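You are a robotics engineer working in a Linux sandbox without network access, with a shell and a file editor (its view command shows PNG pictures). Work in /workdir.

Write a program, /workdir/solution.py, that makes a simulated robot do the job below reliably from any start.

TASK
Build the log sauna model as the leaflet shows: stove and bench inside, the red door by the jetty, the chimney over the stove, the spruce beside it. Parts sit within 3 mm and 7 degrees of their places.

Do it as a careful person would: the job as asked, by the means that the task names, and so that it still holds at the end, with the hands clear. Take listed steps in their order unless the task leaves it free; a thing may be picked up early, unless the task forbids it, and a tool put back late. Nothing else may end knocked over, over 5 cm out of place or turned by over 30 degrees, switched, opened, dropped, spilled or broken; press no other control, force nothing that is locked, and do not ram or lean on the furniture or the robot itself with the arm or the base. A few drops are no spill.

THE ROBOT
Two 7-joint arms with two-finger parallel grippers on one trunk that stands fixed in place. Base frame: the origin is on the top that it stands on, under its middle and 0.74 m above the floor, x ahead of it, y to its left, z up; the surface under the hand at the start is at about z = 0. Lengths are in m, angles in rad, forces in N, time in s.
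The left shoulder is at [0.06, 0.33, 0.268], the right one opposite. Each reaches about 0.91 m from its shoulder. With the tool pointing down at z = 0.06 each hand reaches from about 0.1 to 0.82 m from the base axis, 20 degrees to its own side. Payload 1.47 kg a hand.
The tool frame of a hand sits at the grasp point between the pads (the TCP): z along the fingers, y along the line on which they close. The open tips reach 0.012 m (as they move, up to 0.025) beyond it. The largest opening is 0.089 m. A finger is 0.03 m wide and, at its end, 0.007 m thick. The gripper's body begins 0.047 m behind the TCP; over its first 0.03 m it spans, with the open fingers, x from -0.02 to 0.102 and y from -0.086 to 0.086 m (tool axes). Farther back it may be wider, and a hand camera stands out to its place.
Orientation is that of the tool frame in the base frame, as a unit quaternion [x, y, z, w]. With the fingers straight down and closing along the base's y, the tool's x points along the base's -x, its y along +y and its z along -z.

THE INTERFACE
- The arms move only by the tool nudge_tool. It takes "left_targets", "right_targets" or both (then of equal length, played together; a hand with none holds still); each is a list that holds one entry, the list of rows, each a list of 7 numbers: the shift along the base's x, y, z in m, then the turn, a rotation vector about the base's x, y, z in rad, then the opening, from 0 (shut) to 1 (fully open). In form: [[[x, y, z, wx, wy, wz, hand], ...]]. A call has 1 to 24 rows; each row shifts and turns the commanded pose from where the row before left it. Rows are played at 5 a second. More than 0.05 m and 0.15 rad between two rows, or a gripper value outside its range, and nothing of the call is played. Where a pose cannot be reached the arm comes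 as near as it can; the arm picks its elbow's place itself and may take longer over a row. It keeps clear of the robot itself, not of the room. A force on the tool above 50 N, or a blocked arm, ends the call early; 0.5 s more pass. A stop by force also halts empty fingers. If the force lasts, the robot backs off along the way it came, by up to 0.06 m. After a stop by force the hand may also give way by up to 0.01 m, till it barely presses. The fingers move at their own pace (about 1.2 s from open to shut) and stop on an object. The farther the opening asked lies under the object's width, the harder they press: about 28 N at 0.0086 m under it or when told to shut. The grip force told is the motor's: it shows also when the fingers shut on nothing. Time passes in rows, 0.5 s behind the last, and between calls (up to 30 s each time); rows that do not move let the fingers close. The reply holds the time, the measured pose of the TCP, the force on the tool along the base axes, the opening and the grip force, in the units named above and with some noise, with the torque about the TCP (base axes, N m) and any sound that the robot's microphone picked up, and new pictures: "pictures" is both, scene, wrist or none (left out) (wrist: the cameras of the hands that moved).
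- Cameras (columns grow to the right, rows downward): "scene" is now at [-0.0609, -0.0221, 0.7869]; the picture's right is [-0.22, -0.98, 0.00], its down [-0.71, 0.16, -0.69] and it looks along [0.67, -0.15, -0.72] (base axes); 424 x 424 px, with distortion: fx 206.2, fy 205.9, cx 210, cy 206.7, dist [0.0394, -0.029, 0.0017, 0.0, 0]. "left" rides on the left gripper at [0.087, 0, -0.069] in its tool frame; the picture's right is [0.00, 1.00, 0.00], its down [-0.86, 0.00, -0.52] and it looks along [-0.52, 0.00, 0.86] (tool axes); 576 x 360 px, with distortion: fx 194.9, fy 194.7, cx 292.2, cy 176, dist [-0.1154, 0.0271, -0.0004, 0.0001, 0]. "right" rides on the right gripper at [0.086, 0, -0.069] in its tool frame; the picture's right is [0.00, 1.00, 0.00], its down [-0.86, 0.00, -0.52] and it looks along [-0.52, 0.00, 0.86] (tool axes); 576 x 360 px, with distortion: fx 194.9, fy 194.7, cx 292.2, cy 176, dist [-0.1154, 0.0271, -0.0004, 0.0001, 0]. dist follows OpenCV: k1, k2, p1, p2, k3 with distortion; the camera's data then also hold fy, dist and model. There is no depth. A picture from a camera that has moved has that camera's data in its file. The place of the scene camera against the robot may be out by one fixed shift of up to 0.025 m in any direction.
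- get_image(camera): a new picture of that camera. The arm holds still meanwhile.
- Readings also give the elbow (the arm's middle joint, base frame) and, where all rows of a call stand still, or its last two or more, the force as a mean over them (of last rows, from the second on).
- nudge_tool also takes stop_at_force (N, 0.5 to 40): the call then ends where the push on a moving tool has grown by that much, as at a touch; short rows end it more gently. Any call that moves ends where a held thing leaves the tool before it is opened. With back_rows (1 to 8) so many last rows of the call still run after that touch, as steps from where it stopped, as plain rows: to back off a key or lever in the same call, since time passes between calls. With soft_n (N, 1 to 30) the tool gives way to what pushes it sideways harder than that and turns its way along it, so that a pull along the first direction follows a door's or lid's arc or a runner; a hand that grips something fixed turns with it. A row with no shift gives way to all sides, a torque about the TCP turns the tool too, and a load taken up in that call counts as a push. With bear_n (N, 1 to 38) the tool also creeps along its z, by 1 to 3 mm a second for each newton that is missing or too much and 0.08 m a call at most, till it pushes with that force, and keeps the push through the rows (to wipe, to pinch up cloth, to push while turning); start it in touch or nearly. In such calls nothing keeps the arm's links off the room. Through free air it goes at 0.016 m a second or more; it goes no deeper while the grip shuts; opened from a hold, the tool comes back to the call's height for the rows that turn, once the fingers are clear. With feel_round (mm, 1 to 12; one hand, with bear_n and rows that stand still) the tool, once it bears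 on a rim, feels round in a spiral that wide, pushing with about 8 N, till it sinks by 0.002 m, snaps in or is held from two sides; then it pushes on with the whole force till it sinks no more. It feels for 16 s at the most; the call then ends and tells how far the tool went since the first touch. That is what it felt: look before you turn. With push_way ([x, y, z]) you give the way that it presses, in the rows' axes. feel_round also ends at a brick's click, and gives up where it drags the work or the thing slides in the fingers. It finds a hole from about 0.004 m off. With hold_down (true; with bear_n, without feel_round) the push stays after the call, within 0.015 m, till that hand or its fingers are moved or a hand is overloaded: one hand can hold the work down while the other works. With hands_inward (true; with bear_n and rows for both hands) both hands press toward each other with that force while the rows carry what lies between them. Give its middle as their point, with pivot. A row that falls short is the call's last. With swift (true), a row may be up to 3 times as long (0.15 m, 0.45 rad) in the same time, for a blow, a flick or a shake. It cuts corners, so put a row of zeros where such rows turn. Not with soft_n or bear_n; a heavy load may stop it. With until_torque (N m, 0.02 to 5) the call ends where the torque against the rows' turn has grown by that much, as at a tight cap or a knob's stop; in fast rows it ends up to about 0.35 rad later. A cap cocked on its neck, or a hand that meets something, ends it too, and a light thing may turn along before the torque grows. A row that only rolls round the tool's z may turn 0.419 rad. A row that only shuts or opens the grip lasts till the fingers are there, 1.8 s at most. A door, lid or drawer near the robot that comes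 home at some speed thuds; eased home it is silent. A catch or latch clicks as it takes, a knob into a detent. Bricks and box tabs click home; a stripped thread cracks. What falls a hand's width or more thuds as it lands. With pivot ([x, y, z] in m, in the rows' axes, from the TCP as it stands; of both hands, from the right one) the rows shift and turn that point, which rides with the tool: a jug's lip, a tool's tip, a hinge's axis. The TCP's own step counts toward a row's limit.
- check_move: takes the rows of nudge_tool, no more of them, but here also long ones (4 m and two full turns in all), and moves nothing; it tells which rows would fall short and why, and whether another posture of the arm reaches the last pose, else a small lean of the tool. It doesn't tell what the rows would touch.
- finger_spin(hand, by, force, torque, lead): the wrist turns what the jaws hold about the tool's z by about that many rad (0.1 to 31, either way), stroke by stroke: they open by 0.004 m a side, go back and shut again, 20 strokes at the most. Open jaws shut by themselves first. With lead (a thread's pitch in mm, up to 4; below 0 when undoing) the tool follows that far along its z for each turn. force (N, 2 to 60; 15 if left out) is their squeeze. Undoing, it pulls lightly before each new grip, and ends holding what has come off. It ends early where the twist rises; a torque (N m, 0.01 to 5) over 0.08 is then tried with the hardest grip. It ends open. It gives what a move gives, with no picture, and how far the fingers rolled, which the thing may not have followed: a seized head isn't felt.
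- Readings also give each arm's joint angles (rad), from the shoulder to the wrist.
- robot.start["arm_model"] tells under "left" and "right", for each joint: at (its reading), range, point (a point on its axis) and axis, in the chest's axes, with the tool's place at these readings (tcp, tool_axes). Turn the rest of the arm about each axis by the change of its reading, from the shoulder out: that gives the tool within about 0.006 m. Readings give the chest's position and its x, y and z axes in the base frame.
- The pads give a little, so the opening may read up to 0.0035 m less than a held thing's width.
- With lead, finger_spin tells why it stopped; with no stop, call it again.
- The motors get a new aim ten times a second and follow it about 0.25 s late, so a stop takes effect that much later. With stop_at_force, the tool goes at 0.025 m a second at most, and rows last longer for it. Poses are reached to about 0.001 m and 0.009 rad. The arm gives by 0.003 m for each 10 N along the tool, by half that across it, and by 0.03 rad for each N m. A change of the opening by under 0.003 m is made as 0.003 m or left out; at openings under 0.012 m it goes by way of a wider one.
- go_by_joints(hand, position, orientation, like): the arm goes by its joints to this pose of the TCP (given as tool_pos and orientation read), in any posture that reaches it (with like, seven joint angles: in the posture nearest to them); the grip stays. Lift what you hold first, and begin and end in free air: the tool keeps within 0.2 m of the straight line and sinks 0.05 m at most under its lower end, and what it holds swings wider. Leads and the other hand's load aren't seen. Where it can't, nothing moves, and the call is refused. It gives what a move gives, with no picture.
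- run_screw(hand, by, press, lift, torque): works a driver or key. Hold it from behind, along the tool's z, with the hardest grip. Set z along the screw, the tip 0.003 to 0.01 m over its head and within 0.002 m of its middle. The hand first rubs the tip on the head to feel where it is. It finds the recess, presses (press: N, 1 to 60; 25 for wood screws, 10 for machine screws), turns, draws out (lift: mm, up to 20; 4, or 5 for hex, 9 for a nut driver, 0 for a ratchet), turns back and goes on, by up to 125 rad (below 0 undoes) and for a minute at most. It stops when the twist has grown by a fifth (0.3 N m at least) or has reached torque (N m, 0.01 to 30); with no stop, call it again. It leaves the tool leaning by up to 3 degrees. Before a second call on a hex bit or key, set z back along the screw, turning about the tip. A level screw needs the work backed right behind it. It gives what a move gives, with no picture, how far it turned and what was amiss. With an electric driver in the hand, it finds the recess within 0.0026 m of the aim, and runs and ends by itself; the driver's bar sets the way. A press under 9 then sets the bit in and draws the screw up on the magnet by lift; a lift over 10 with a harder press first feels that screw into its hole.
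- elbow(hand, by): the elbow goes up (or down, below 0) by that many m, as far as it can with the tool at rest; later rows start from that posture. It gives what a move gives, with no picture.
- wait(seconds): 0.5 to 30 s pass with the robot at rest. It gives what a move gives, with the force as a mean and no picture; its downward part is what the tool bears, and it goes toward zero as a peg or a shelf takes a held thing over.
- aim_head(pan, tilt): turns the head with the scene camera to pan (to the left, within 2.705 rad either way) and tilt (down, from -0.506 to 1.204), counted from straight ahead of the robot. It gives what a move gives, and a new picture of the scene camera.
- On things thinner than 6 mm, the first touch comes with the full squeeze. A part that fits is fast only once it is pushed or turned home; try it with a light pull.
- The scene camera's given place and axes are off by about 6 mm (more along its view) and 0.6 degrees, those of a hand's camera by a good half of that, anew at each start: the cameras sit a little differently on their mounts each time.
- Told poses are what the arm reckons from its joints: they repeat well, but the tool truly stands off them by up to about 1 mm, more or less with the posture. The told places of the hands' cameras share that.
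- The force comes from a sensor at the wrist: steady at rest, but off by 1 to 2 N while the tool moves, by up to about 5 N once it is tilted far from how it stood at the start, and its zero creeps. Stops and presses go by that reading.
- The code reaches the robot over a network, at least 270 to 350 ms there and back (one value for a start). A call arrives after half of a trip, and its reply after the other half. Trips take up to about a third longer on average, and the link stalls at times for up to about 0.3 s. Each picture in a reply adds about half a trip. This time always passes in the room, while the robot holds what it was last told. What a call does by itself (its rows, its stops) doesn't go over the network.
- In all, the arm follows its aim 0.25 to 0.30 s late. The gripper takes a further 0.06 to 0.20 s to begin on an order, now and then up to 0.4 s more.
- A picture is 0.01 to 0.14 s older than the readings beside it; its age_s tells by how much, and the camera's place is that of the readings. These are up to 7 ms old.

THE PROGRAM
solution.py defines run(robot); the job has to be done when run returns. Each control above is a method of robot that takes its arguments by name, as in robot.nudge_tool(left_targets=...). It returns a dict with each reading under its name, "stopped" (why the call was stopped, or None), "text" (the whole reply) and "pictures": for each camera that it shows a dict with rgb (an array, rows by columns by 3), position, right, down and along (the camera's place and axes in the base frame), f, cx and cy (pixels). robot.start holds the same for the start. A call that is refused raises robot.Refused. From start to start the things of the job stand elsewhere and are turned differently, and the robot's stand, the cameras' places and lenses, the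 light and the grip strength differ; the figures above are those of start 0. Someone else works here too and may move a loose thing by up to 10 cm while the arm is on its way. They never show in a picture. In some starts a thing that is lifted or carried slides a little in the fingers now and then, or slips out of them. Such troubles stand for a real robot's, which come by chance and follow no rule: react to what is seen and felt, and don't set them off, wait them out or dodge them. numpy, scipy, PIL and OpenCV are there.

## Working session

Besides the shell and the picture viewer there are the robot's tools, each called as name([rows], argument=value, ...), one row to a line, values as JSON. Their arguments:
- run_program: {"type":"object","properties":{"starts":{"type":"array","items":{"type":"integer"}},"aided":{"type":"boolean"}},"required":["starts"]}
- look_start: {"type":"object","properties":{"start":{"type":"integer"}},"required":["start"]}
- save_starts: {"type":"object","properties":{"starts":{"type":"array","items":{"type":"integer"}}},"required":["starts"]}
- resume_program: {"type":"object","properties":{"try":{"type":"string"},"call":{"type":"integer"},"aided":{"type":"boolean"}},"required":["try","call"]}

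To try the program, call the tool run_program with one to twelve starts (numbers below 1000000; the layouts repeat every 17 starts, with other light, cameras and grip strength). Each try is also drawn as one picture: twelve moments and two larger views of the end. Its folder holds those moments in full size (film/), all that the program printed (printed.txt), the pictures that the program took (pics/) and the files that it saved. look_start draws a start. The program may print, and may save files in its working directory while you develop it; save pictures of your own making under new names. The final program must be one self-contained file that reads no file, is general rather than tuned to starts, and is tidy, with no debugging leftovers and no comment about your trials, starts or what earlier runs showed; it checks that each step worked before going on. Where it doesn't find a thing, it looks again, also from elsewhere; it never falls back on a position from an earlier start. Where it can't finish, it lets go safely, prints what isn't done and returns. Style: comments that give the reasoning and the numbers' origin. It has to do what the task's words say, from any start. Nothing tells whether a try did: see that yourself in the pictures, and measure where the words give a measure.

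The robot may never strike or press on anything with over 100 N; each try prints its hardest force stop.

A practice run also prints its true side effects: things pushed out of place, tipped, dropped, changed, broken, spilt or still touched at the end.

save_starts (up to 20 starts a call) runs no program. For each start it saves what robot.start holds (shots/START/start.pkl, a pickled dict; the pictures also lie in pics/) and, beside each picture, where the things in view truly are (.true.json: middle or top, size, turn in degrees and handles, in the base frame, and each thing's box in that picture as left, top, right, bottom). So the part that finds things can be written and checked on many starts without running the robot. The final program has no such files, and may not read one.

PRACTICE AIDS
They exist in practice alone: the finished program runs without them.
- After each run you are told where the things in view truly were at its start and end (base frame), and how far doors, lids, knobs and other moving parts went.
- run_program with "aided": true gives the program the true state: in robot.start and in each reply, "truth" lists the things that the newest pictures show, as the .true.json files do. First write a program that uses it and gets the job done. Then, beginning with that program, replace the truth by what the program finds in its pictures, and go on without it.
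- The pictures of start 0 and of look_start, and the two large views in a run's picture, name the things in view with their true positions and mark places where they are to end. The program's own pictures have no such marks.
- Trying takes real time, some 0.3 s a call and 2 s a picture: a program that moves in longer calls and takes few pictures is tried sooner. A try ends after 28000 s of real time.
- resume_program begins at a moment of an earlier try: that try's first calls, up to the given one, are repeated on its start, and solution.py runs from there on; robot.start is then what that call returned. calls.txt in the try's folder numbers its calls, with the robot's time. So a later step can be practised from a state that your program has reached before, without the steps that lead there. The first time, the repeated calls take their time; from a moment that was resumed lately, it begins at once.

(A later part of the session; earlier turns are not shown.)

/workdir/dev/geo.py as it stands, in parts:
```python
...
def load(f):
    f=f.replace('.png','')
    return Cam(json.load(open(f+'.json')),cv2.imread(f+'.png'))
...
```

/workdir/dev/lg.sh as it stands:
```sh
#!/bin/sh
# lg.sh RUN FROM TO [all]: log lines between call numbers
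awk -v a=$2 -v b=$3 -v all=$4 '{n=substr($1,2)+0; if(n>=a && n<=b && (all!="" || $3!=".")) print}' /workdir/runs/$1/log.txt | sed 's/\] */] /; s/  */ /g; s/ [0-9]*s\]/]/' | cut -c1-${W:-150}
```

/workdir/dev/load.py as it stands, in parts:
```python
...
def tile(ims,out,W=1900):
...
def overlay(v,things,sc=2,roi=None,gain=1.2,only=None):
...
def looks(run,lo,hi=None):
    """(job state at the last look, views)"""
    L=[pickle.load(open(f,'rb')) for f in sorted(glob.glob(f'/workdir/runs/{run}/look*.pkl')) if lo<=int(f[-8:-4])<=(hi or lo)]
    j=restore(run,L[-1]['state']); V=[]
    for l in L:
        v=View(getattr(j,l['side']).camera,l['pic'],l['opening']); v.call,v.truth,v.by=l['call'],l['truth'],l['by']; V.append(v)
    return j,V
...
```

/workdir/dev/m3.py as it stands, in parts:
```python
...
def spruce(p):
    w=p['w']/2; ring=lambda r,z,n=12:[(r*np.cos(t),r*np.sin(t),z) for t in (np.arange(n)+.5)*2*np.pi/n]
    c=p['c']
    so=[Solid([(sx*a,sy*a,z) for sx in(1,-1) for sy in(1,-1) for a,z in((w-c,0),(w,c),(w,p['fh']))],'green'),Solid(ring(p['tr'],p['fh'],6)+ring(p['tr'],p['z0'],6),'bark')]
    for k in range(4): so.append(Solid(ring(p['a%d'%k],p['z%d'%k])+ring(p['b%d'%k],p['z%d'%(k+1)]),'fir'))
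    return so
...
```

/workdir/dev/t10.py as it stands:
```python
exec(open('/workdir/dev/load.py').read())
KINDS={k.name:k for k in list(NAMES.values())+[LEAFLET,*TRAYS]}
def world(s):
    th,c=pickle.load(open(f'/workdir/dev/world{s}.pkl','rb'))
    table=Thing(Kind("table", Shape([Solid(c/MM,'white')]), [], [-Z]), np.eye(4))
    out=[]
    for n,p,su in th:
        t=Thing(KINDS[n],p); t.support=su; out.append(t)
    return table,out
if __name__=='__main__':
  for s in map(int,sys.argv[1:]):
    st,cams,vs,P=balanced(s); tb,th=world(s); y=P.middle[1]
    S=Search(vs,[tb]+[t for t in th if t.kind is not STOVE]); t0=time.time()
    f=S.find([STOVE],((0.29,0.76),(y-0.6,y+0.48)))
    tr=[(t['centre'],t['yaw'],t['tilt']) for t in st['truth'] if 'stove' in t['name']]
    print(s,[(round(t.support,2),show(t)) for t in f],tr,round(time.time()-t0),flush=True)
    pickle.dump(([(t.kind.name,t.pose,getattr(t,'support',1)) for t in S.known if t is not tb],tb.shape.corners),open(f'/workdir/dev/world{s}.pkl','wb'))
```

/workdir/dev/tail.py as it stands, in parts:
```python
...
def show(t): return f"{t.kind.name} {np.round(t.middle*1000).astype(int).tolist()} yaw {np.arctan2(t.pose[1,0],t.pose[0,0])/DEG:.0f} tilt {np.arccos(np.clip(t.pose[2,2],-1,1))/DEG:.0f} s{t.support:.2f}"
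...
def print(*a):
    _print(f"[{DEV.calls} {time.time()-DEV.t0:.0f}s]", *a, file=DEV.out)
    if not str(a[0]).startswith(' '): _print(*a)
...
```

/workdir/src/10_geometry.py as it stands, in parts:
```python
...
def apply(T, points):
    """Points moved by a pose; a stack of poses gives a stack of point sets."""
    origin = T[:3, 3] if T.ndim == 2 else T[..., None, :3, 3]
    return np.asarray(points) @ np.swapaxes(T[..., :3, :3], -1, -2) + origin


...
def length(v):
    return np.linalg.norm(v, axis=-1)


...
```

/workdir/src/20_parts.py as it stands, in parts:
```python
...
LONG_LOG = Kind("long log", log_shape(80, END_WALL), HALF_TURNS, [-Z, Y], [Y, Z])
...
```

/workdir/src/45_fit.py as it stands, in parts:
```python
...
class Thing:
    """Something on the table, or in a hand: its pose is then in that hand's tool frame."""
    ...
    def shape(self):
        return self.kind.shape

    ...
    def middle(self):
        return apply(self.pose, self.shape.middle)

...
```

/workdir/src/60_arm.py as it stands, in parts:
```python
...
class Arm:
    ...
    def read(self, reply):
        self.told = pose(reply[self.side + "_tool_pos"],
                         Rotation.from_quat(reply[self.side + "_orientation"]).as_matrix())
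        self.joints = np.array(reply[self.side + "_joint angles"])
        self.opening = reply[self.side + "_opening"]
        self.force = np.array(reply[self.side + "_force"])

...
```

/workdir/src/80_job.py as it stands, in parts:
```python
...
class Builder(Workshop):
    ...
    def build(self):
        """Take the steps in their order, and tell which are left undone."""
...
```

run_program(starts=[29,33,22], aided=true)

```text
start 29: the program ran to its end; ended at 2515 s after 990 calls; force stops 0; side effects: none; picture: runs/019_start29/film.png
truly, at the start (base frame, m): sauna plinth middle [0.564, -0.458, 0.015], turned -178.0 degrees; model stove middle [0.714, -0.899, 0.011], turned -75.0 degrees; model sauna bench middle [0.628, -0.782, 0.025], turned -54.0 degrees; door log middle [0.657, -0.226, 0.019], turned 88.0 degrees; long log middle [0.613, -0.225, 0.019], turned 88.0 degrees; short log middle [0.71, -0.728, 0.007], turned -104.0 degrees; short log middle [0.607, -0.676, 0.019], turned 90.0 degrees; door log middle [0.569, -0.223, 0.019], turned 88.0 degrees; long log middle [0.525, -0.221, 0.019], turned 88.0 degrees; short log middle [0.561, -0.676, 0.019], turned 90.0 degrees; short log middle [0.515, -0.676, 0.019], turned 90.0 degrees; door log middle [0.481, -0.22, 0.019], turned 88.0 degrees; long log middle [0.437, -0.218, 0.019], turned 88.0 degrees; model gable middle [0.469, -0.676, 0.03], turned 90.0 degrees; model roof middle [0.458, -0.889, 0.039], turned -149.0 degrees; model chimney middle [0.382, -0.277, 0.03], turned -71.0 degrees
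truly, at the end (base frame, m): sauna plinth middle [0.564, -0.458, 0.015], turned -178.0 degrees; door log middle [0.586, -0.433, 0.051], turned -178.0 degrees; long log middle [0.589, -0.517, 0.051], turned -178.0 degrees; short log middle [0.525, -0.477, 0.061], turned 93.0 degrees; short log middle [0.525, -0.478, 0.041], turned -88.0 degrees; door log middle [0.585, -0.433, 0.071], turned -178.0 degrees; short log middle [0.649, -0.473, 0.041], turned 92.0 degrees; door log middle [0.585, -0.433, 0.031], turned 2.0 degrees; long log middle [0.588, -0.517, 0.031], turned 2.0 degrees; model gable middle [0.526, -0.478, 0.092], turned -88.0 degrees; model roof middle [0.587, -0.475, 0.101], turned -178.0 degrees; model chimney middle [0.552, -0.476, 0.14], turned -88.0 degrees; model spruce middle [0.474, -0.491, 0.047], turned -88.0 degrees; sauna leaflet middle [0.145, -0.71, 0.133], turned 79.0 degrees; gable board middle [0.535, -0.765, 0.005], turned 90.0 degrees
Trying again, since the robot refused a move: it found no way there; nothing moved.
Trying again, since the stove did not show where it had been seen.
Trying again, since there is no room for the hand as it holds the stove now.
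Trying again, since the stove did not show where it had been seen.
Trying again, since the short log did not show where it had been seen.
Trying again, since the roof did not show where it had been seen.
Trying again, since the spruce does not go down into its place.
Trying again, since the spruce does not go down into its place.
Trying again, since stopped in row 16 (left hand): the arm was blocked (arm near the other arm); the commanded pose is now the measured one.
Trying again, since the robot refused a move: it found no way there; nothing moved.
Trying again, since the robot refused a move: it found no way there; nothing moved.
Trying again, since the robot refused a move: it found no way there; nothing moved.
Trying again, since stopped in row 16 (left hand): the arm was blocked (arm near the other arm); the commanded pose is now the measured one.
Trying again, since the robot refused a move: it found no way there; nothing moved.
Trying again, since stopped in row 16 (left hand): the arm was blocked (arm near the other arm); the commanded pose is now the measured one.
Trying again, since stopped in row 23 (left hand): the arm was blocked (arm near the other arm); the commanded pose is now the measured one.
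Trying again, since stopped in row 16 (left hand): the arm was blocked (arm near the other arm); the commanded pose is now the measured one.
Trying again, since the robot refused a move: it found no way there; nothing moved.
Trying again, since the robot refused a move: it found no way there; nothing moved.
Trying again, since the robot refused a move: it found no way there; nothing moved.
Trying again, since the robot refused a move: it found no way there; nothing moved.
Trying again, since the robot refused a move: it found no way there; nothing moved.
Trying again, since the robot refused a move: it found no way there; nothing moved.
Trying again, since the robot refused a move: it found no way there; nothing moved.
Trying again, since stopped in row 16 (left hand): the arm was blocked (arm near the other arm); the commanded pose is now the measured one.
Trying again, since the robot refused a move: it found no way there; nothing moved.
The sauna is built.
end: built 17 3849s cpu 205s rss 664

start 33: the program ran to its end; ended at 3076 s after 1244 calls; force stops 0; side effects: sauna spruce on the floor; picture: runs/019_start33/film.png
truly, at the start (base frame, m): sauna plinth middle [0.54, -0.454, 0.015], turned 96.0 degrees; model sauna bench middle [0.617, -0.771, 0.025], turned 67.0 degrees; door log middle [0.67, -0.215, 0.019], turned 90.0 degrees; long log middle [0.626, -0.215, 0.019], turned 90.0 degrees; short log middle [0.695, -0.716, 0.016], turned -61.0 degrees; short log middle [0.607, -0.676, 0.019], turned 90.0 degrees; door log middle [0.582, -0.215, 0.019], turned 90.0 degrees; long log middle [0.538, -0.215, 0.019], turned 90.0 degrees; short log middle [0.561, -0.676, 0.019], turned 90.0 degrees; short log middle [0.515,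 -0.676, 0.019], turned 90.0 degrees; door log middle [0.494, -0.215, 0.019], turned 90.0 degrees; long log middle [0.45, -0.215, 0.019], turned 90.0 degrees; model gable middle [0.469, -0.676, 0.03], turned 90.0 degrees; model roof middle [0.391, -0.868, 0.035], turned 160.0 degrees; model chimney middle [0.405, -0.26, 0.03], turned 90.0 degrees; model spruce middle [0.405, -0.175, 0.043], turned 90.0 degrees
truly, at the end (base frame, m): sauna plinth middle [0.54, -0.454, 0.015], turned 96.0 degrees; door log middle [0.566, -0.473, 0.071], turned 96.0 degrees; long log middle [0.482, -0.483, 0.071], turned 96.0 degrees; short log middle [0.531, -0.54, 0.041], turned -174.0 degrees; short log middle [0.518, -0.416, 0.041], turned 6.0 degrees; door log middle [0.566, -0.473, 0.051], turned 96.0 degrees; long log middle [0.483, -0.482, 0.031], turned 96.0 degrees; short log middle [0.531, -0.54, 0.061], turned -173.0 degrees; door log middle [0.566, -0.473, 0.031], turned 96.0 degrees; long log middle [0.483, -0.482, 0.051], turned 96.0 degrees; model gable middle [0.531, -0.54, 0.092], turned -174.0 degrees; model roof middle [0.524, -0.477, 0.101], turned 97.0 degrees; model chimney middle [0.405, -0.26, 0.03], turned 90.0 degrees; model spruce middle [1.213, -0.35, -0.728], turned -72.0 degrees; gable board middle [0.535, -0.765, 0.005], turned 90.0 degrees
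Trying again, since the robot refused a move: it found no way there; nothing moved.
Trying again, since the robot refused a move: it found no way there; nothing moved.
Trying again, since there is no clear way for the arm.
Trying again, since the robot refused a move: it found no way there; nothing moved.
Trying again, since there is no clear way for the arm.
Trying again, since the long log does not go down into its place.
Trying again, since the long log does not go down into its place.
Trying again, since the door log did not show where it had been seen.
Trying again, since the long log did not show where it had been seen.
Trying again, since the long log did not show where it had been seen.
Trying again, since the long log did not show where it had been seen.
Trying again, since the roof has slipped out of the fingers.
Trying again, since the spruce did not show where it had been seen.
Trying again, since the spruce sits in the fingers in no way that can be made out.
Trying again, since the spruce sits in the fingers in no way that can be made out.
Trying again, since the spruce does not go down into its place.
Trying again, since the spruce has slipped out of the fingers.
Trying again, since no spruce is to be seen.
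Trying again, since no spruce is to be seen.
Trying again, since no spruce is to be seen.
Trying again, since no spruce is to be seen.
Trying again, since the robot refused a move: it found no way there; nothing moved.
^^^^^^^^^^
  File "solution.py", line 1535, in slide
    stopped = self.play(rows[first:first + 24], **({"stop_at_force": touch} if touch else {}))["stopped"]
              ~~~~~~~~~^^^^^^^^^^^^^^^^^^^^^^^^^^^^^^^^^^^^^^^^^^^^^^^^^^^^^^^^^^^^^^^^^^^^^^^
  File "solution.py", line 1524, in play
    return self.call("nudge_tool", **{self.side + "_targets": [rows]}, **options)
           ~~~~~~~~~^^^^^^^^^^^^^^^^^^^^^^^^^^^^^^^^^^^^^^^^^^^^^^^^^^^^^^^^^^^^^
  File "solution.py", line 1514, in call
    self.read(reply)
    ~~~~~~~~~^^^^^^^
  File "solution.py", line 2274, in _readw
    if time.time() - DEV.t0 > LIMIT: raise _Over
                                     ^^^^^^^^^^^
<run_path>._Over

end: built 15 5003s cpu 575s rss 1109

start 22: the program ran to its end; ended at 2923 s after 1108 calls; force stops 0; side effects: none; picture: runs/019_start22/film.png
truly, at the start (base frame, m): sauna plinth middle [0.55, -0.098, 0.015], turned 89.0 degrees; model stove middle [0.64, -0.545, 0.027], turned 90.0 degrees; model sauna bench middle [0.661, -0.489, 0.025], turned 160.0 degrees; door log middle [0.66, 0.142, 0.019], turned 92.0 degrees; long log middle [0.616, 0.14, 0.019], turned 92.0 degrees; short log middle [0.651, -0.376, 0.019], turned 79.0 degrees; short log middle [0.607, -0.326, 0.019], turned 90.0 degrees; door log middle [0.572, 0.138, 0.019], turned 92.0 degrees; long log middle [0.528, 0.137, 0.019], turned 92.0 degrees; short log middle [0.561, -0.326, 0.019], turned 90.0 degrees; short log middle [0.515, -0.326, 0.019],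 turned 90.0 degrees; door log middle [0.484, 0.135, 0.019], turned 92.0 degrees; long log middle [0.44, 0.133, 0.019], turned 92.0 degrees; model gable middle [0.469, -0.326, 0.03], turned 90.0 degrees; model gable middle [0.423, -0.326, 0.03], turned 90.0 degrees; model roof middle [0.467, -0.52, 0.039], turned 28.0 degrees
truly, at the end (base frame, m): sauna plinth middle [0.55, -0.098, 0.015], turned 89.0 degrees; door log middle [0.573, -0.121, 0.071], turned 89.0 degrees; long log middle [0.489, -0.119, 0.031], turned -91.0 degrees; short log middle [0.53, -0.182, 0.041], turned -1.0 degrees; door log middle [0.574, -0.121, 0.051], turned 89.0 degrees; long log middle [0.49, -0.119, 0.051], turned 89.0 degrees; short log middle [0.53, -0.182, 0.061], turned 179.0 degrees; door log middle [0.573, -0.121, 0.031], turned -91.0 degrees; long log middle [0.489, -0.119, 0.071], turned 89.0 degrees; model gable middle [0.529, -0.182, 0.092], turned 178.0 degrees; model roof middle [0.531, -0.12, 0.101], turned 89.0 degrees; model chimney middle [0.342, 0.111, 0.01], turned 170.0 degrees; model spruce middle [0.285, 0.191, 0.012], turned -38.0 degrees; junior t-shirt middle [0.31, 0.611, 0.039], its own corners (two of the hem, then the upper outer ends) [[0.315, 0.692, 0.006], [0.333, 0.616, 0.005], [0.212, 0.595, 0.005], [0.383, 0.672, 0.007]], the middle of its top edge [0.257, 0.519, 0.006], 17% lying open; shirt tub middle [0.3, 0.62, 0.045], turned 180.0 degrees
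Trying again, since the stove did not show where it had been seen.
Trying again, since the long log did not show where it had been seen.
Trying again, since the long log did not show where it had been seen.
Trying again, since the long log did not show where it had been seen.
Trying again, since the long log does not go down into its place.
Trying again, since the long log does not go down into its place.
Trying again, since the long log does not go down into its place.
Trying again, since the long log did not show where it had been seen.
Trying again, since the roof has slipped out of the fingers.
Trying again, since the robot refused a move: it found no way there; nothing moved.
Trying again, since the robot refused a move: it found no way there; nothing moved.
Trying again, since the robot refused a move: it found no way there; nothing moved.
Trying again, since the robot refused a move: it found no way there; nothing moved.
Trying again, since the robot refused a move: it found no way there; nothing moved.
Trying again, since the robot refused a move: it found no way there; nothing moved.
Trying again, since the robot refused a move: it found no way there; nothing moved.
Trying again, since the robot refused a move: it found no way there; nothing moved.
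Trying again, since the robot refused a move: it found no way there; nothing moved.
Trying again, since the robot refused a move: it found no way there; nothing moved.
Trying again, since the robot refused a move: it found no way there; nothing moved.
Trying again, since the robot refused a move: it found no way there; nothing moved.
Trying again, since the robot refused a move: it found no way there; nothing moved.
Trying again, since the robot refused a move: it found no way there; nothing moved.
Trying again, since the robot refused a move: it found no way there; nothing moved.
Trying again, since the robot refused a move: it found no way there; nothing moved.
Not in place: spruce, chimney
end: built 15 4672s cpu 646s rss 1093
```

```bash
cd /workdir
for r in 29 33 22; do echo == $r; grep -B3 "refused\|blocked (arm" runs/019_start$r/log.txt | grep "way\|Trying" | sed 's/\] */] /; s/  */ /g; s/ [0-9]*s\]/]/; s/Trying again, since //; s/the robot refused a move: //' | cut -c1-140 | awk '/way [lr]/{w=$0;next}{print w, "=>", substr($0,1,30)}' | awk '{k=$0; sub(/^\[[0-9]*\]/,"",k); sub(/=>.*/,"",k)} !s[k]++' | head -9; done
```

```text
== 29
[141] way r [ 0.11 1.31 -0.97 1.28 1.06 0.24 0.05] [-0.43 0.94 -0.31 0.96 0.3 0.98 -0.32] => [142] it found no way there; n
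[800] way l [-0.15 -0.04 -0.86 1.77 0.01 1.44 -0.01] [ 0.92 0.89 0.7 1.63 0.24 -0.43 1.83] => [802] stopped in row 16 (left 
[810] way l [-0.01 -0.05 -0.99 1.77 0. 1.44 0. ] [ 0.92 0.95 0.7 1.62 0.18 -0.47 1.84] => [812] it found no way there; n
[820] way l [-0.15 -0.04 -0.85 1.77 0.01 1.44 -0. ] [ 0.9 0.89 0.7 1.63 0.18 -0.42 1.87] => [822] it found no way there; n
[830] way l [-0.15 -0.04 -0.85 1.77 0.01 1.44 -0. ] [ 0.9 0.89 0.7 1.63 0.19 -0.43 1.86] => [832] it found no way there; n
[840] way l [-0.25 -0.04 -0.76 1.77 0.02 1.44 -0.02] [ 0.9 0.89 0.7 1.63 0.19 -0.43 1.86] => [842] stopped in row 16 (left 
[850] way l [-0.09 -0.04 -0.91 1.77 0.01 1.44 -0.01] [ 0.9 0.89 0.7 1.63 0.19 -0.43 1.86] => [852] it found no way there; n
[860] way l [-0.13 -0.05 -0.88 1.77 0.01 1.44 0. ] [ 0.9 0.89 0.7 1.63 0.19 -0.43 1.86] => [862] stopped in row 16 (left 
[870] way l [-0.05 -0.05 -0.95 1.77 0. 1.44 0. ] [ 0.91 0.95 0.7 1.62 0.16 -0.47 1.86] => [872] stopped in row 23 (left 
== 33
 => [133] it found no way there; n
[133] way r [ 1.57 1.35 -1.67 2.26 0.41 0.86 1.17] [ 0.24 0. 0. 2.14 -1.06 1.4 2.13] => [135] it found no way there; n
[135] way r [ 1.57 1.32 -1.77 2.21 0.36 0.92 1.11] [ 0.24 -0.03 0. 2.1 -1.05 1.43 2.08] => [137] it found no way there; n
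[1211] way l [ 0.91 1.11 0.59 1.16 -1.42 0.21 0.3 ] [ 0.74 0.68 0.7 1.6 -1.34 0.24 -2.38] => [1212] it found no way there; 
== 22
[930] way r [ 0.39 0.2 0.03 1.92 -0.01 1.03 2.02] [ 1.51 0.38 0. 1.91 -1.12 1.19 2.18] => [930] it found no way there; n
[982] way r [ 1.05 0.44 -0.02 1.92 0.01 0.78 2.6 ] [ 1.52 0.3 0. 1.88 -1.09 1.24 2.09] => [983] it found no way there; n
[983] way r [ 1.05 0.25 -0.02 1.71 0. 1.18 2.6 ] [ 1.51 0.34 0. 1.89 -1.1 1.22 2.14] => [983] it found no way there; n
[1033] way r [ 1.05 0.43 -0.03 1.92 0.02 0.78 2.59] [ 1.51 0.3 0. 1.88 -1.08 1.24 2.08] => [1034] it found no way there; 
[1034] way r [ 1.05 0.24 -0.02 1.72 0.01 1.18 2.59] [ 1.51 0.37 0. 1.91 -1.12 1.18 2.18] => [1034] it found no way there; 
[1088] way r [ 0.91 0.34 0.05 1.96 -0.02 0.84 -1.78] [ 1.51 0.38 0. 1.9 -1.12 1.19 2.18] => [1089] it found no way there; 
```

```bash
cd /workdir && W=175 dev/lg.sh 019_start33 118 146 all | cut -c1-175 | head -60
```

```text
[118] . r play/look t348 [ 470. -562.8 219.8] o88.5 [ 0. -0.4 0.1] 
[118] way r [ 0.17 0.02 -0.69 2.05 0.01 1.08 -0.27] [-0.46 0.48 -0.46 1.48 0.22 1.24 -0.54]
[119] . r travel/go t350 [ 470.4 -764.1 219.5] o88.5 [-0.4 -0.1 -0.1] 
[120] . r play/look t351 [ 470.5 -763.6 220. ] o88.5 [ 0.2 -0.4 -0.1] 
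[120] leaflet leaflet [173, -711, 130] yaw -11 tilt 0 s0.30
[120] == step 1 stove 0
[120] take right stove [709, -885, 17] yaw 87 tilt 1 s0.55 cost 7.3 final True handover False slant [61, 60] grip [-0. 16. 38.] w 22
[120] way r [-0.46 0.48 -0.45 1.48 0.22 1.24 -0.54] [-0.62 1.25 -0.54 0.85 1.79 0.88 -1.71]
[121] . r travel/go t356 [ 692.8 -883.8 110.1] o88.5 [ 0.1 -0.3 -0.5] 
[122] . r play/slide t358 [ 693.6 -885.9 82.9] o88.5 [ 0.1 -0.1 -0.7] 
[123] . r play/look t359 [ 693.5 -885.9 82.8] o88.5 [ 0.2 -0.2 -0.7] 
[123] confirm True stove [710, -885, 17] yaw 84 tilt 1 s0.63 [ 0.8 0.1 0.4 0. -0. -36.1] 0
[124] . r play/open_to t361 [ 693.5 -885.9 82.8] o36.1 [ 0.2 -0.2 -0.6] 
[125] . r play/slide t363 [ 694.3 -884.5 67.6] o36.1 [ 0.2 -0.4 -0.5] 
[126] . r play/slide t364 [ 694.1 -884.3 53.2] o36.1 [ 0.2 -0.2 -0.5] 
[127] . r play/slide t367 [ 694. -884.4 37.6] o36.1 [ 0.2 -0.5 -0.5] 
[128] . r play/open_to t369 [ 694.1 -884.4 37.7] o22.0 [ 0.1 -0.4 -0.4] 
[129] . r play/slide t371 [ 694. -884.3 83.5] o22.0 [ 0.2 -0.1 -0.8] 
[130] . r play/look t372 [ 694.1 -884.3 83.2] o22.0 [ 0.1 -0.2 -0.8] 
[130] load 0.66 0.68 [ 0. -0. 0.1 -0. 2.6 -1.1] [-1.1 -0. 1. -0.3 0.9 -1. ] 22.0
[130] way r [-0.64 1.28 -0.43 0.84 1.76 0.78 -1.75] [ 0.23 0.07 0. 2.19 -1.09 1.33 2.23]
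[131] . r play/slide t375 [ 694.2 -884.7 235.1] o22.0 [ 0.3 -0.5 -0.6] 
[132] . r play/slide t380 [ 584.2 -492.3 145.2] o22.0 [ 0.2 -0.7 0.2] 
[133] . r play/slide t384 [ 518.8 -426. 235.6] o22.0 [ 0.6 -0.1 -0.3] 
[133] Trying again, since the robot refused a move: it found no way there; nothing moved.
[133] == step 1 stove 1
[133] unload right stove False False
[133] way r [ 1.57 1.35 -1.67 2.26 0.41 0.86 1.17] [ 0.24 0. 0. 2.14 -1.06 1.4 2.13]
[134] . r play/slide t387 [ 518.6 -426.2 284.7] o22.0 [ 0.5 -0.2 -0.3] 
[135] . r play/slide t390 [ 518.4 -426. 285.1] o22.0 [ 0.3 -0.4 -0.3] 
[135] Trying again, since the robot refused a move: it found no way there; nothing moved.
[135] == step 1 stove 2
[135] unload right stove False False
[135] Trying again, since there is no clear way for the arm.
[135] == step 1 stove 3
[135] unload right stove False False
[135] way r [ 1.57 1.32 -1.77 2.21 0.36 0.92 1.11] [ 0.24 -0.03 0. 2.1 -1.05 1.43 2.08]
[136] . r play/slide t392 [ 518.3 -426.2 310.3] o22.0 [ 0.4 -0.3 -0.1] 
[137] . r play/slide t396 [ 518.3 -427.5 310. ] o22.0 [ 0.8 -0.3 -0.1] 
[137] Trying again, since the robot refused a move: it found no way there; nothing moved.
[137] == step 1 stove 4
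[137] unload right stove False False
[137] Trying again, since there is no clear way for the arm.
[137] == step 1 stove 5
[137] unload right stove False False
[137] way r [ 1.57 1.3 -1.83 2.19 0.34 0.94 1.07] [ 0.25 -0.05 0. 2.06 -1.04 1.47 2.02]
[138] . r play/slide t399 [ 518.4 -427.2 334.8] o22.0 [ 0.4 -0.3 -0.3] 
[139] . r play/slide t403 [ 518. -426.3 335. ] o22.0 [ 0.6 -0.5 0. ] 
[140] . r travel/go t407 [ 517.9 -425.1 335.1] o22.0 [ 0.6 -0.4 -0.4] 
[141] . r play/slide t417 [ 517.9 -427.9 95.2] o22.0 [ 0.9 -0.3 0.1] 
[142] . r play/slide t418 [ 517.9 -427.8 95.5] o22.0 [ 0.8 -0.3 0.2] 
[143] . r play/look t419 [ 517.9 -427.8 95.4] o22.0 [ 0.8 -0.3 0.2] 
[143] load 0.76 0.71 [-0.1 0. -0.1 1. 0.3 0.6] [ 0.5 -0. -6. -0.4 -118.8 0.4] 22.0
[143] plinth 0.96 [ 0.4 -0.4 0. 0. 0. -1. ]
[144] . r play/slide t421 [ 518.9 -427.5 85.6] o22.0 [ 0.5 -0.2 0.1] 
[145] . r play/slide t423 [ 518.9 -427.1 70.2] o22.0 [ 0.4 -0.5 -0.1] 
[146] . r play/slide t424 [ 518.8 -427. 67.1] o22.0 [ 0.5 -0.4 -0.2] 
```

```bash
cd /workdir && W=150 dev/lg.sh 019_start22 300 700 | grep -v "way [lr]\|plinth" | awk '/step 3 long log 0/{p=1} p' | head -75
```

```text
(no output)
```

```bash
cd /workdir && grep "== step\|Trying" runs/019_start22/log.txt | sed 's/ [0-9]*s\]/]/; s/Trying again, since the//; s/== step//' | head -48 | cut -c1-45 | tr '\n' ';' | sed 's/  */ /g'
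```

```text
[0] 0 bench 0;[126] 1 stove 0;[138] stove did not show where it had been s;[138] 1 stove 1;[162] 2 door log 0;[187] 3 long log 0;[212] 4 short log 0;[235] 5 short log 0;[258] 6 door log 0;[281] 7 long log 0;[328] 7 long log 0;[338] long log did not show where it had bee;[338] 7 long log 1;[376] long log did not show where it had bee;[376] 7 long log 2;[418] long log did not show where it had bee;[418] 7 long log 3;[541] long log does not go down into its pla;[541] 7 long log 4;[554] 7 long log 4;[593] long log does not go down into its pla;[593] 7 long log 5;[619] long log does not go down into its pla;[619] 7 long log 6;[632] 7 long log 6;[729] long log did not show where it had bee;[729] 8 short log 0;[752] 9 short log 0;[778] 10 door log 0;[805] 11 long log 0;[828] 12 gable 0;[850] 13 gable 0;[874] 14 roof 0;[888] roof has slipped out of the fingers.;[888] 14 roof 1;[907] 14 roof 1;[930] 15 spruce 0;[930] robot refused a move: it found no way ;[930] 15 spruce 1;[930] robot refused a move: it found no way ;[930] 15 spruce 2;[930] robot refused a move: it found no way ;[930] 15 spruce 3;[930] robot refused a move: it found no way ;[930] 15 spruce 4;[930] robot refused a move: it found no way ;[930] 15 spruce 5;[983] robot refused a move: it found no way ;
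```

```bash
cd /workdir && W=150 dev/lg.sh 019_start22 281 480 | grep -v "way [lr]\|plinth 0.9" | head -60
```

```text
[281] let go 0.85 [-0.3 -0.1 -0.1 -0.7 -0. 0.2]
[281] == step 7 long log 0
[281] take right long log [528, 136, 18] yaw 92 tilt 0 s0.62 cost 1.4 final True handover False slant [0, 0] grip [ 0. -0. 19.] w 14
[284] confirm True long log [527, 135, 19] yaw 92 tilt 0 s0.80 [-0.6 -1.4 0.9 0.9 0.2 1.2] -0.57
[291] load 0.72 0.81 [ 0.1 0.2 0.1 0. -6.1 1. ] [ 0.1 0.2 1.7 0.2 -29.4 2.1] 13.9
[296] load 0.71 0.74 [-0. 0.1 0. 0.8 -1.2 -0.9] [-0.1 0.1 0.3 0.8 0.6 -0.6] 13.9
[296] plinth 0.88 [-0.4 0. -0. 0. 0. 1.9]
[300] short 3.9 [ 0.6 0.7 3.9 4.7 -5.2 5. ] [-0.2 -0.4 -0.2]
[302] load 0.78 0.77 [ 0. -0. -0. 0.6 -1.8 -1.7] [ 0. -0. -0.1 0.3 -2.6 -1. ] 13.9
[302] plinth 0.86 [ 0.4 -0.1 -0. 0. 0. -1.4]
[306] short 4.3 [ 0.2 1. 4.3 3. -1.7 0.6] [-0.7 -0.8 0.8]
[308] load 0.78 0.77 [ 0. -0. 0. 0.3 -1.8 1.5] [-0. -0. 0.2 0.3 -3.3 1.6] 13.9
[308] plinth 0.89 [-0.3 0.1 -0. 0. 0. 0.1]
[312] short 5.7 [-0.2 -0.4 5.7 -0. -0.8 -0.2] [-0.2 -0.2 0.9]
[314] load 0.78 0.76 [ 0. 0. 0.1 0.8 -1.2 0.6] [-0. 0. 0.3 0.8 -2.7 0.7] 13.9
[314] plinth 0.85 [ 0.1 0.1 -0. 0. 0. 1. ]
[318] short 2.7 [ 0.9 0.2 2.7 16.3 0.3 7. ] [-0.3 -0.5 0.3]
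[320] load 0.72 0.72 [ 0. 0. 0. 0.4 -3.3 -1.1] [ 0. 0. 0. 0.5 -8.1 -1. ] 13.9
[324] short 2.6 [-0.4 -0.3 2.6 10.3 -6.2 3.8] [-0.3 -0.6 0.4]
[328] let go 0.82 [ 0.3 -0.1 0.3 10.1 -1.3 0.3]
[328] == step 7 long log 0
[328] take right long log [489, -121, 54] yaw 89 tilt 1 s0.82 cost 1.3 final True handover False slant [1, 0] grip [ 0. -0. 14.] w 14
[330] confirm False long log [489, -121, 54] yaw 89 tilt 1 s0.00 [0. 0. 0. 0. 0. 0.] -0.57
[330] examine long log [489, -121, 54] yaw 89 tilt 1 s0.00
[334] confirm False long log [489, -121, 54] yaw 89 tilt 1 s0.18 [0. 0. 0. 0. 0. 0.] -0.57
[334] find_near long log [ 489. -121. 54.]
[338] Trying again, since the long log did not show where it had been seen.
[338] == step 7 long log 1
[338] sweep; missing 1 ['long log']
[359] note find_missing long log [489, -121, 51] yaw 89 tilt 0 s0.28
[359] examine long log [489, -121, 51] yaw 89 tilt 0 s0.28
[365] confirm False long log [489, -121, 51] yaw 89 tilt 0 s0.38 [0. 0. 0. 0. 0. 0.] -0.73
[365] note examine long log [490, -119, 51] yaw 89 tilt 0 s0.39
[365] take left long log [490, -119, 51] yaw 89 tilt 0 s0.39 cost 1.3 final True handover False slant [0, 0] grip [ 0. -0. 14.] w 14
[368] confirm False long log [490, -119, 51] yaw 89 tilt 0 s0.06 [0. 0. 0. 0. 0. 0.] -0.82
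[368] examine long log [490, -119, 51] yaw 89 tilt 0 s0.06
[372] confirm False long log [490, -119, 51] yaw 89 tilt 0 s0.24 [0. 0. 0. 0. 0. 0.] -0.82
[372] find_near long log [ 490. -119. 51.]
[376] Trying again, since the long log did not show where it had been seen.
[376] == step 7 long log 2
[376] sweep; missing 1 ['long log']
[400] note find_missing long log [489, -120, 50] yaw 89 tilt 0 s0.23
[400] examine long log [489, -120, 50] yaw 89 tilt 0 s0.23
[406] confirm False long log [489, -120, 50] yaw 89 tilt 0 s0.31 [0. 0. 0. 0. 0. 0.] -0.73
[406] note examine long log [489, -120, 50] yaw 89 tilt 0 s0.31
[406] take left long log [489, -120, 50] yaw 89 tilt 0 s0.31 cost 1.4 final True handover False slant [0, 0] grip [ 0. -0. 14.] w 14
[409] confirm False long log [489, -120, 50] yaw 89 tilt 0 s0.12 [0. 0. 0. 0. 0. 0.] -0.77
[409] examine long log [489, -120, 50] yaw 89 tilt 0 s0.12
[414] confirm False long log [489, -120, 50] yaw 89 tilt 0 s0.26 [0. 0. 0. 0. 0. 0.] -0.77
[414] find_near long log [ 489. -120. 50.]
[418] Trying again, since the long log did not show where it had been seen.
[418] == step 7 long log 3
[418] sweep; missing 1 ['long log']
[442] note find_missing long log [489, -120, 51] yaw 88 tilt 0 s0.28
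[442] examine long log [489, -120, 51] yaw 88 tilt 0 s0.28
[453] confirm False long log [489, -120, 51] yaw 88 tilt 0 s0.24 [0. 0. 0. 0. 0. 0.] -0.77
[453] find_near long log [ 489. -120. 51.]
[460] sweep; missing 1 ['long log']
```

```bash
cd /workdir && cat > dev/t9.py <<'EOF'
__name__='x'
exec(open('/workdir/dev/t10.py').read())
run='019_start22'; ims=[]
for n in (284,291,296,320,328):
    j,V=looks(run,n); v=V[0]; L=pickle.load(open(f'runs/{run}/look{n:04d}.pkl','rb')); a=j.right
    t=a.load or [t for t in j.loose if t.kind is LONG_LOG and abs(t.middle[1]-(0.136 if n<290 else -0.12))<.02 and t.middle[0]<.55 and t.middle[0]>.47][0]
    P=(v.tool@t.pose) if a.load else t.pose; c=apply(P,t.shape.middle)
    tr=min([x for x in L['truth'] if 'log' in x['name']],key=lambda x:length(np.array(x['centre'])-c))
    print(n,show(Thing(t.kind,P)),(c*1000).round(1),{k:tr[k] for k in tr if k not in('box','name')})
    if n in(291,296,320): ims.append(overlay(v,[t],2,(100,40,480,300),1.3))
tile(ims,'v/a.png',1600)
EOF
python dev/t9.py
```

```text
284 long log [528, 136, 18] yaw 92 tilt 0 [527.8 136.4  18.2] {'centre': [0.528, 0.137, 0.019], 'size': [0.16, 0.014, 0.02], 'yaw': 92.0, 'tilt': 0, 'foot_top_z': [0.009, 0.029]}
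291 long log [527, 135, 64] yaw 92 tilt 0 [526.6 135.1  64.3] {'centre': [0.527, 0.137, 0.06], 'size': [0.16, 0.014, 0.02], 'yaw': 92.0, 'tilt': 0, 'foot_top_z': [0.05, 0.07]}
296 long log [487, -120, 95] yaw 88 tilt 0 [ 487.2 -119.5   95.2] {'centre': [0.488, -0.118, 0.093], 'size': [0.16, 0.014, 0.02], 'yaw': 89.0, 'tilt': 2, 'foot_top_z': [0.081, 0.105]}
320 long log [488, -120, 96] yaw 89 tilt 1 [ 487.6 -120.2   96.4] {'centre': [0.489, -0.119, 0.094], 'size': [0.16, 0.014, 0.02], 'yaw': 89.0, 'tilt': 0, 'foot_top_z': [0.084, 0.104]}
328 long log [489, -121, 53] yaw 89 tilt 1 [ 488.6 -120.8   53.5] {'centre': [0.49, -0.119, 0.051], 'size': [0.16, 0.014, 0.02], 'yaw': 89.0, 'tilt': 0, 'foot_top_z': [0.041, 0.061]}
```

View /workdir/v/a.png

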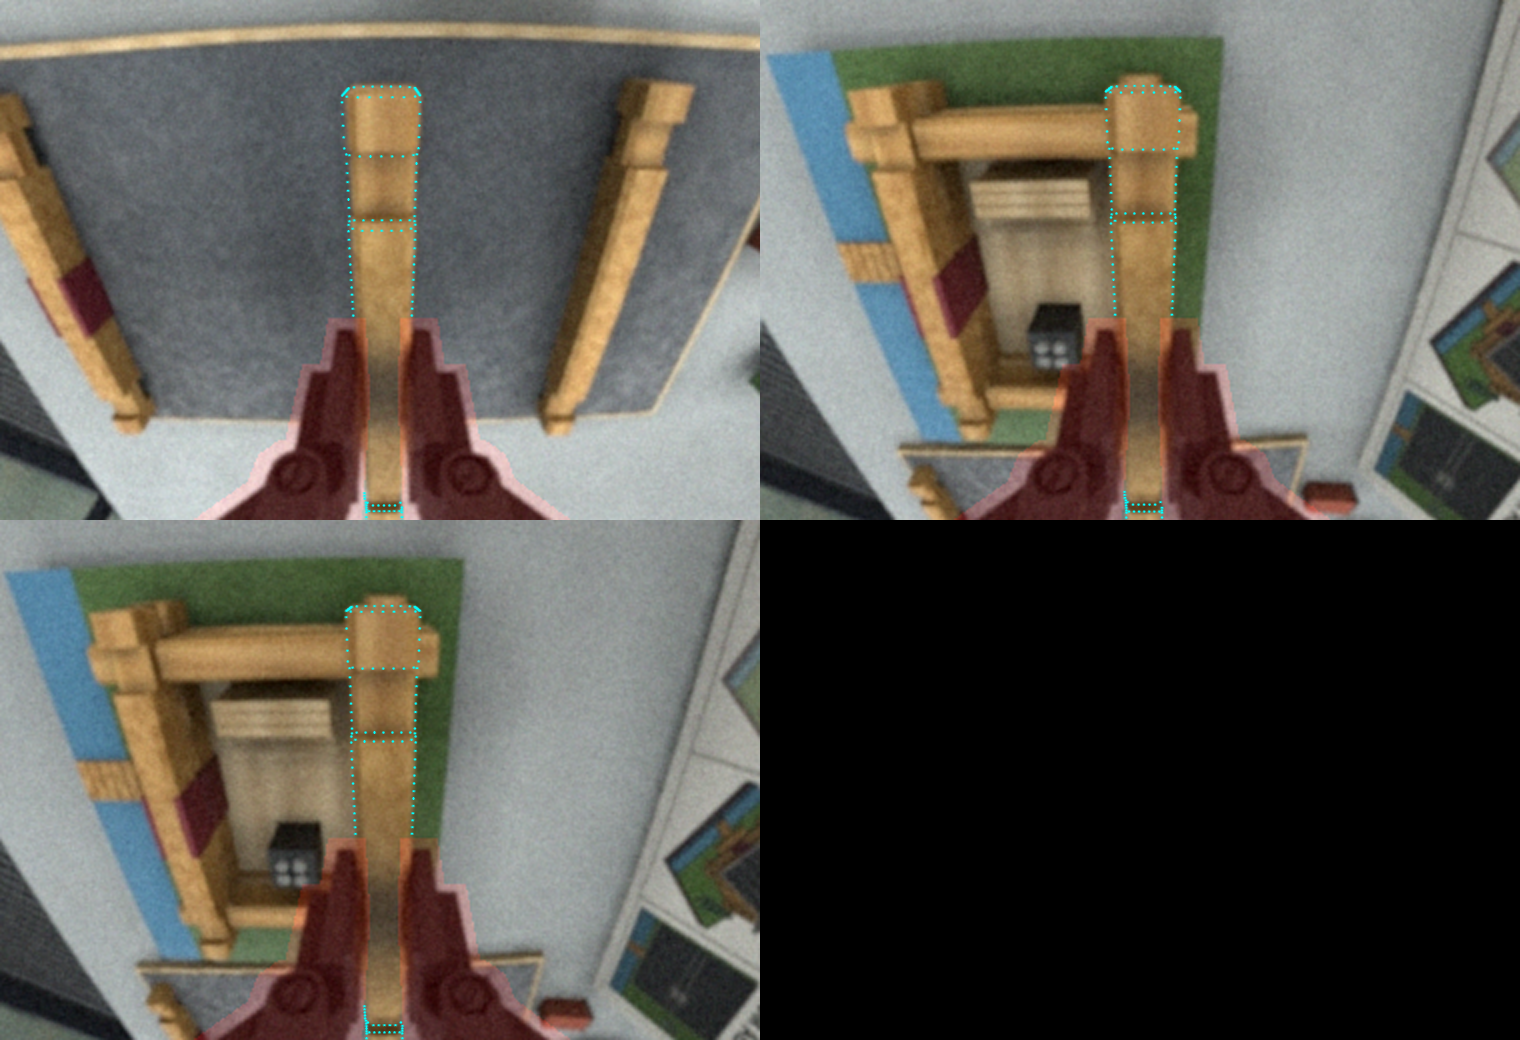

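```bash
cd /workdir && for r in 22 33; do grep -B3 -A12 "has slipped" runs/019_start$r/log.txt | grep -v "way [lr]" | grep "slipped\|o0\.\|note\|sound\|heard" | sed 's/\] */] /; s/  */ /g; s/ [0-9]*s\]/]/' | cut -c1-170 | awk '!/o0\./ || !(c++%4)'; done | head -20; grep -n "== step 15" runs/019_start33/log.txt | head -12 | sed 's/ [0-9]*s\]/]/' | tr '\n' ' ' | sed 's/  */ /g'
```

```text
[888] . r play/slide t2235 [ 550.6 -253.4 211.9] o0.0 [-0.3 -1.5 0.4] stopped in row 10 (right hand): the held thing left the tool; the commanded pose is now the measured
[888] Trying again, since the roof has slipped out of the fingers.
[771] . r play/slide t1900 [ 390.1 -870.5 121.2] o0.0 [ 0.3 -1.6 -0.2] stopped in row 6 (right hand): the held thing left the tool; the commanded pose is now the measured
[771] Trying again, since the roof has slipped out of the fingers.
[941] Trying again, since the spruce has slipped out of the fingers.
[942] . r play/open_to t2308 [ 570.2 -223.3 210. ] o88.9 [ 0.9 -1.3 0. ] ['heard: thud']
1308:[810] == step 15 spruce 0 1326:[818] == step 15 spruce 1 1349:[833] == step 15 spruce 2 1371:[846] == step 15 spruce 2 1387:[856] == step 15 spruce 3 1410:[870] == step 15 spruce 3 1475:[913] == step 15 spruce 4 1503:[930] == step 15 spruce 4 1521:[941] == step 15 spruce 5 1611:[999] == step 15 spruce 5 1728:[1061] == step 15 spruce 6 1790:[1101] == step 15 spruce 7 
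```

```bash
cd /workdir && W=165 dev/lg.sh 019_start33 810 944 | grep -v "way [lr]\|plinth 0.9" | head -60; W=165 dev/lg.sh 019_start33 930 942 all | grep "\. r"
```

```text
[810] let go 0.79 [-0. 0.2 -0.5 -0.8 1.3 0.4]
[810] == step 15 spruce 0
[810] take right spruce [404, -173, 40] yaw 3 tilt 0 s0.27 cost 3.7 final True handover False slant [0, 0] grip [ 5. -0. 46.] w 28
[813] confirm False spruce [404, -173, 40] yaw 3 tilt 0 s0.28 [0. 0. 0. 0. 0. 0.] 0
[813] examine spruce [404, -173, 40] yaw 3 tilt 0 s0.28
[818] confirm False spruce [404, -173, 40] yaw 3 tilt 0 s0.26 [0. 0. 0. 0. 0. 0.] 0
[818] note examine spruce [404, -174, 41] yaw 91 tilt 0 s0.27
[818] Trying again, since the spruce did not show where it had been seen.
[818] == step 15 spruce 1
[818] take right spruce [404, -174, 41] yaw 91 tilt 0 s0.27 cost 3.7 final True handover False slant [0, 0] grip [-0. -5. 46.] w 28
[821] confirm True spruce [406, -174, 42] yaw 89 tilt 0 s0.30 [ 1.7 -0. 1.1 0.6 -0.1 -25.4] 0
[828] load 0.35 0.39 [ 0.2 -0. 0.3 1.7 -3. -0.6] [ -1.5 -0. -1.4 1.4 -108.8 -1.3] 28.5
[833] load 0.23 0.33 [-0.1 -0. -0.1 0.6 0.4 -0.4] [ -1. -0. -1.6 1.4 -72.9 -0.6] 28.5
[833] Trying again, since the spruce sits in the fingers in no way that can be made out.
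[833] == step 15 spruce 2
[833] unload right spruce False True
[841] let go 0.47 [ -0.5 0.5 0.2 -0.3 -10.3 0.2]
[841] examine spruce [565, -227, 44] yaw 90 tilt 3 s0.47
[846] confirm False spruce [565, -227, 44] yaw 90 tilt 3 s0.26 [0. 0. 0. 0. 0. 0.] 0
[846] note examine spruce [563, -228, 41] yaw 68 tilt 0 s0.32
[846] == step 15 spruce 2
[846] take right spruce [563, -228, 41] yaw 68 tilt 0 s0.32 cost 3.8 final True handover False slant [0, 0] grip [-9. -4. 46.] w 28
[849] confirm True spruce [563, -229, 42] yaw 69 tilt 0 s0.32 [ 0.3 -0.9 1.1 0.3 -0.7 7.3] 0
[856] load 0.36 0.31 [-0. -0. 0.2 0.2 -3.9 -0.8] [ 0.5 -0. -1.3 0.5 -78.4 -0.1] 28.5
[856] Trying again, since the spruce sits in the fingers in no way that can be made out.
[856] == step 15 spruce 3
[856] unload right spruce False True
[865] let go 0.45 [ 0.3 0.4 0.1 -4.5 -3.7 5.9]
[865] examine spruce [561, -228, 43] yaw 158 tilt 0 s0.45
[870] confirm False spruce [561, -228, 43] yaw 158 tilt 0 s0.27 [0. 0. 0. 0. 0. 0.] 0
[870] note examine spruce [559, -228, 41] yaw -3 tilt 0 s0.29
[870] == step 15 spruce 3
[870] take right spruce [559, -228, 41] yaw -3 tilt 0 s0.29 cost 3.9 final True handover False slant [0, 0] grip [-0. 5. 46.] w 28
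[873] confirm True spruce [559, -227, 42] yaw -2 tilt 0 s0.32 [ 0. 0.4 1.1 0.1 0.6 32.7] 0
[880] load 0.44 0.38 [-0.2 -0.1 -0. 2.8 -0.3 -2.3] [ -0.6 -0.1 -1.9 3.3 -109.8 -1.7] 28.9
[884] load 0.38 0.39 [-0. -0. 0. 2.1 -1.3 -1.5] [ 0.6 -0. -1.8 2.1 -69.1 -1.5] 28.9
[884] plinth 0.73 [-0.3 2.1 -0. -0. -0. -1.7]
[888] short 8.1 [-0.3 0.2 8.1 -3.6 -0.9 3. ] [ 0.6 -1.6 0. ]
[890] load 0.41 0.38 [ 0. -0.1 -0. 0. 0.3 -1.7] [ 0.7 -0.1 -1.2 -1.5 -27.6 -1.6] 28.9
[890] plinth 0.79 [-0.2 0.3 -0. -0. -0. 0.1]
[894] short 8.3 [ 0.3 -0.1 8.3 -3.6 0.3 -1.4] [ 0.7 -1.5 0.1]
[896] load 0.4 0.38 [-0. -0. -0. 0.2 0.9 -1.7] [ 0.1 -0. -0.6 0.8 -32.2 -1.3] 28.9
[896] plinth 0.78 [-0. -0.1 -0. -0. -0. 0.1]
[900] short 8.0 [ 0.3 0.1 8. -1.1 -1.9 -0.3] [ 0.7 -1.6 0.1]
[902] load 0.44 0.45 [ 0.1 -0.1 0. 1.9 1.2 -2.1] [ 0.8 -0.1 -0.6 1. 1.3 -2.1] 28.9
[902] plinth 0.76 [-0.1 0.1 -0. -0. -0. -1.7]
[906] short 7.8 [-0.1 -0.2 7.8 -1. 1.8 -5.3] [ 1. -1.5 0.5]
[908] load 0.41 0.48 [ 0.1 0. 0. 1.1 1.4 -1.4] [ 1.2 -0. -1. 1.2 15.6 -1.4] 28.9
[908] plinth 0.73 [ 0.1 -0.3 -0. -0. -0. 0.8]
[912] short 8.2 [-0. -0.2 8.2 -0.1 2.6 1.5] [ 0.4 -1. 0. ]
[913] Trying again, since the spruce does not go down into its place.
[913] == step 15 spruce 4
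[913] unload right spruce False False
[917] load 0.49 0.38 [-0. -0.1 -0.1 2.3 3.6 -2.2] [ 0.2 -0. -1.2 0.3 -48.6 -1.1] 28.9
[921] short 1.1 [ 0.2 -0.1 1.1 -0.8 6.2 3.5] [ 0.7 -1.3 0.3]
[925] let go 0.49 [-0. 1. -0.2 -9.4 -5.8 13. ]
[925] examine spruce [570, -227, 43] yaw 1 tilt 1 s0.49
[930] confirm True spruce [570, -227, 42] yaw 1 tilt 0 s0.30 [-0. -0.6 -1.5 3. 0.1 4. ] 0
[930] note examine spruce [570, -227, 41] yaw 1 tilt 0 s0.30
[930] == step 15 spruce 4
[930] . r play/look t2280 [ 570.9 -241.1 120.4] o88.9 [ 1. -1.3 -0.1] 
[931] . r travel/go t2288 [ 569.6 -222.5 110.4] o88.9 [ 0.9 -1.3 0.6] 
[932] . r play/slide t2290 [ 571.1 -224.7 98.8] o88.9 [ 1. -1.2 0.3] 
[933] . r play/look t2291 [ 571.1 -224.6 99. ] o88.9 [ 1. -1.3 0.4] 
[934] . r play/open_to t2293 [ 571.7 -224.2 99. ] o42.2 [ 0.8 -1.3 0.1] 
[935] . r play/slide t2295 [ 570.2 -223. 84.2] o42.2 [ 0.8 -1.1 0.1] 
[936] . r play/slide t2296 [ 571. -224.6 69.5] o42.2 [ 0.9 -1.2 0.3] 
[937] . r play/slide t2298 [ 570.2 -223.3 54.8] o42.2 [ 0.8 -1.3 0. ] 
[938] . r play/open_to t2300 [ 570.3 -223.2 55. ] o28.9 [ 0.7 -1.3 0.1] 
[939] . r play/slide t2302 [ 570.7 -222.9 99.9] o28.9 [ 0.8 -1. -0.1] 
[940] . r play/look t2303 [ 570.5 -222.9 99.7] o28.9 [ 0.8 -1. -0.2] 
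[941] . r play/slide t2306 [ 570.2 -223.4 210.1] o0.0 [ 0.8 -1.1 0.1] stopped in row 6 (right hand): the held thing left the tool; the commanded pose is now the meas
[942] . r play/open_to t2308 [ 570.2 -223.3 210. ] o88.9 [ 0.9 -1.3 0. ] ['heard: thud']
```

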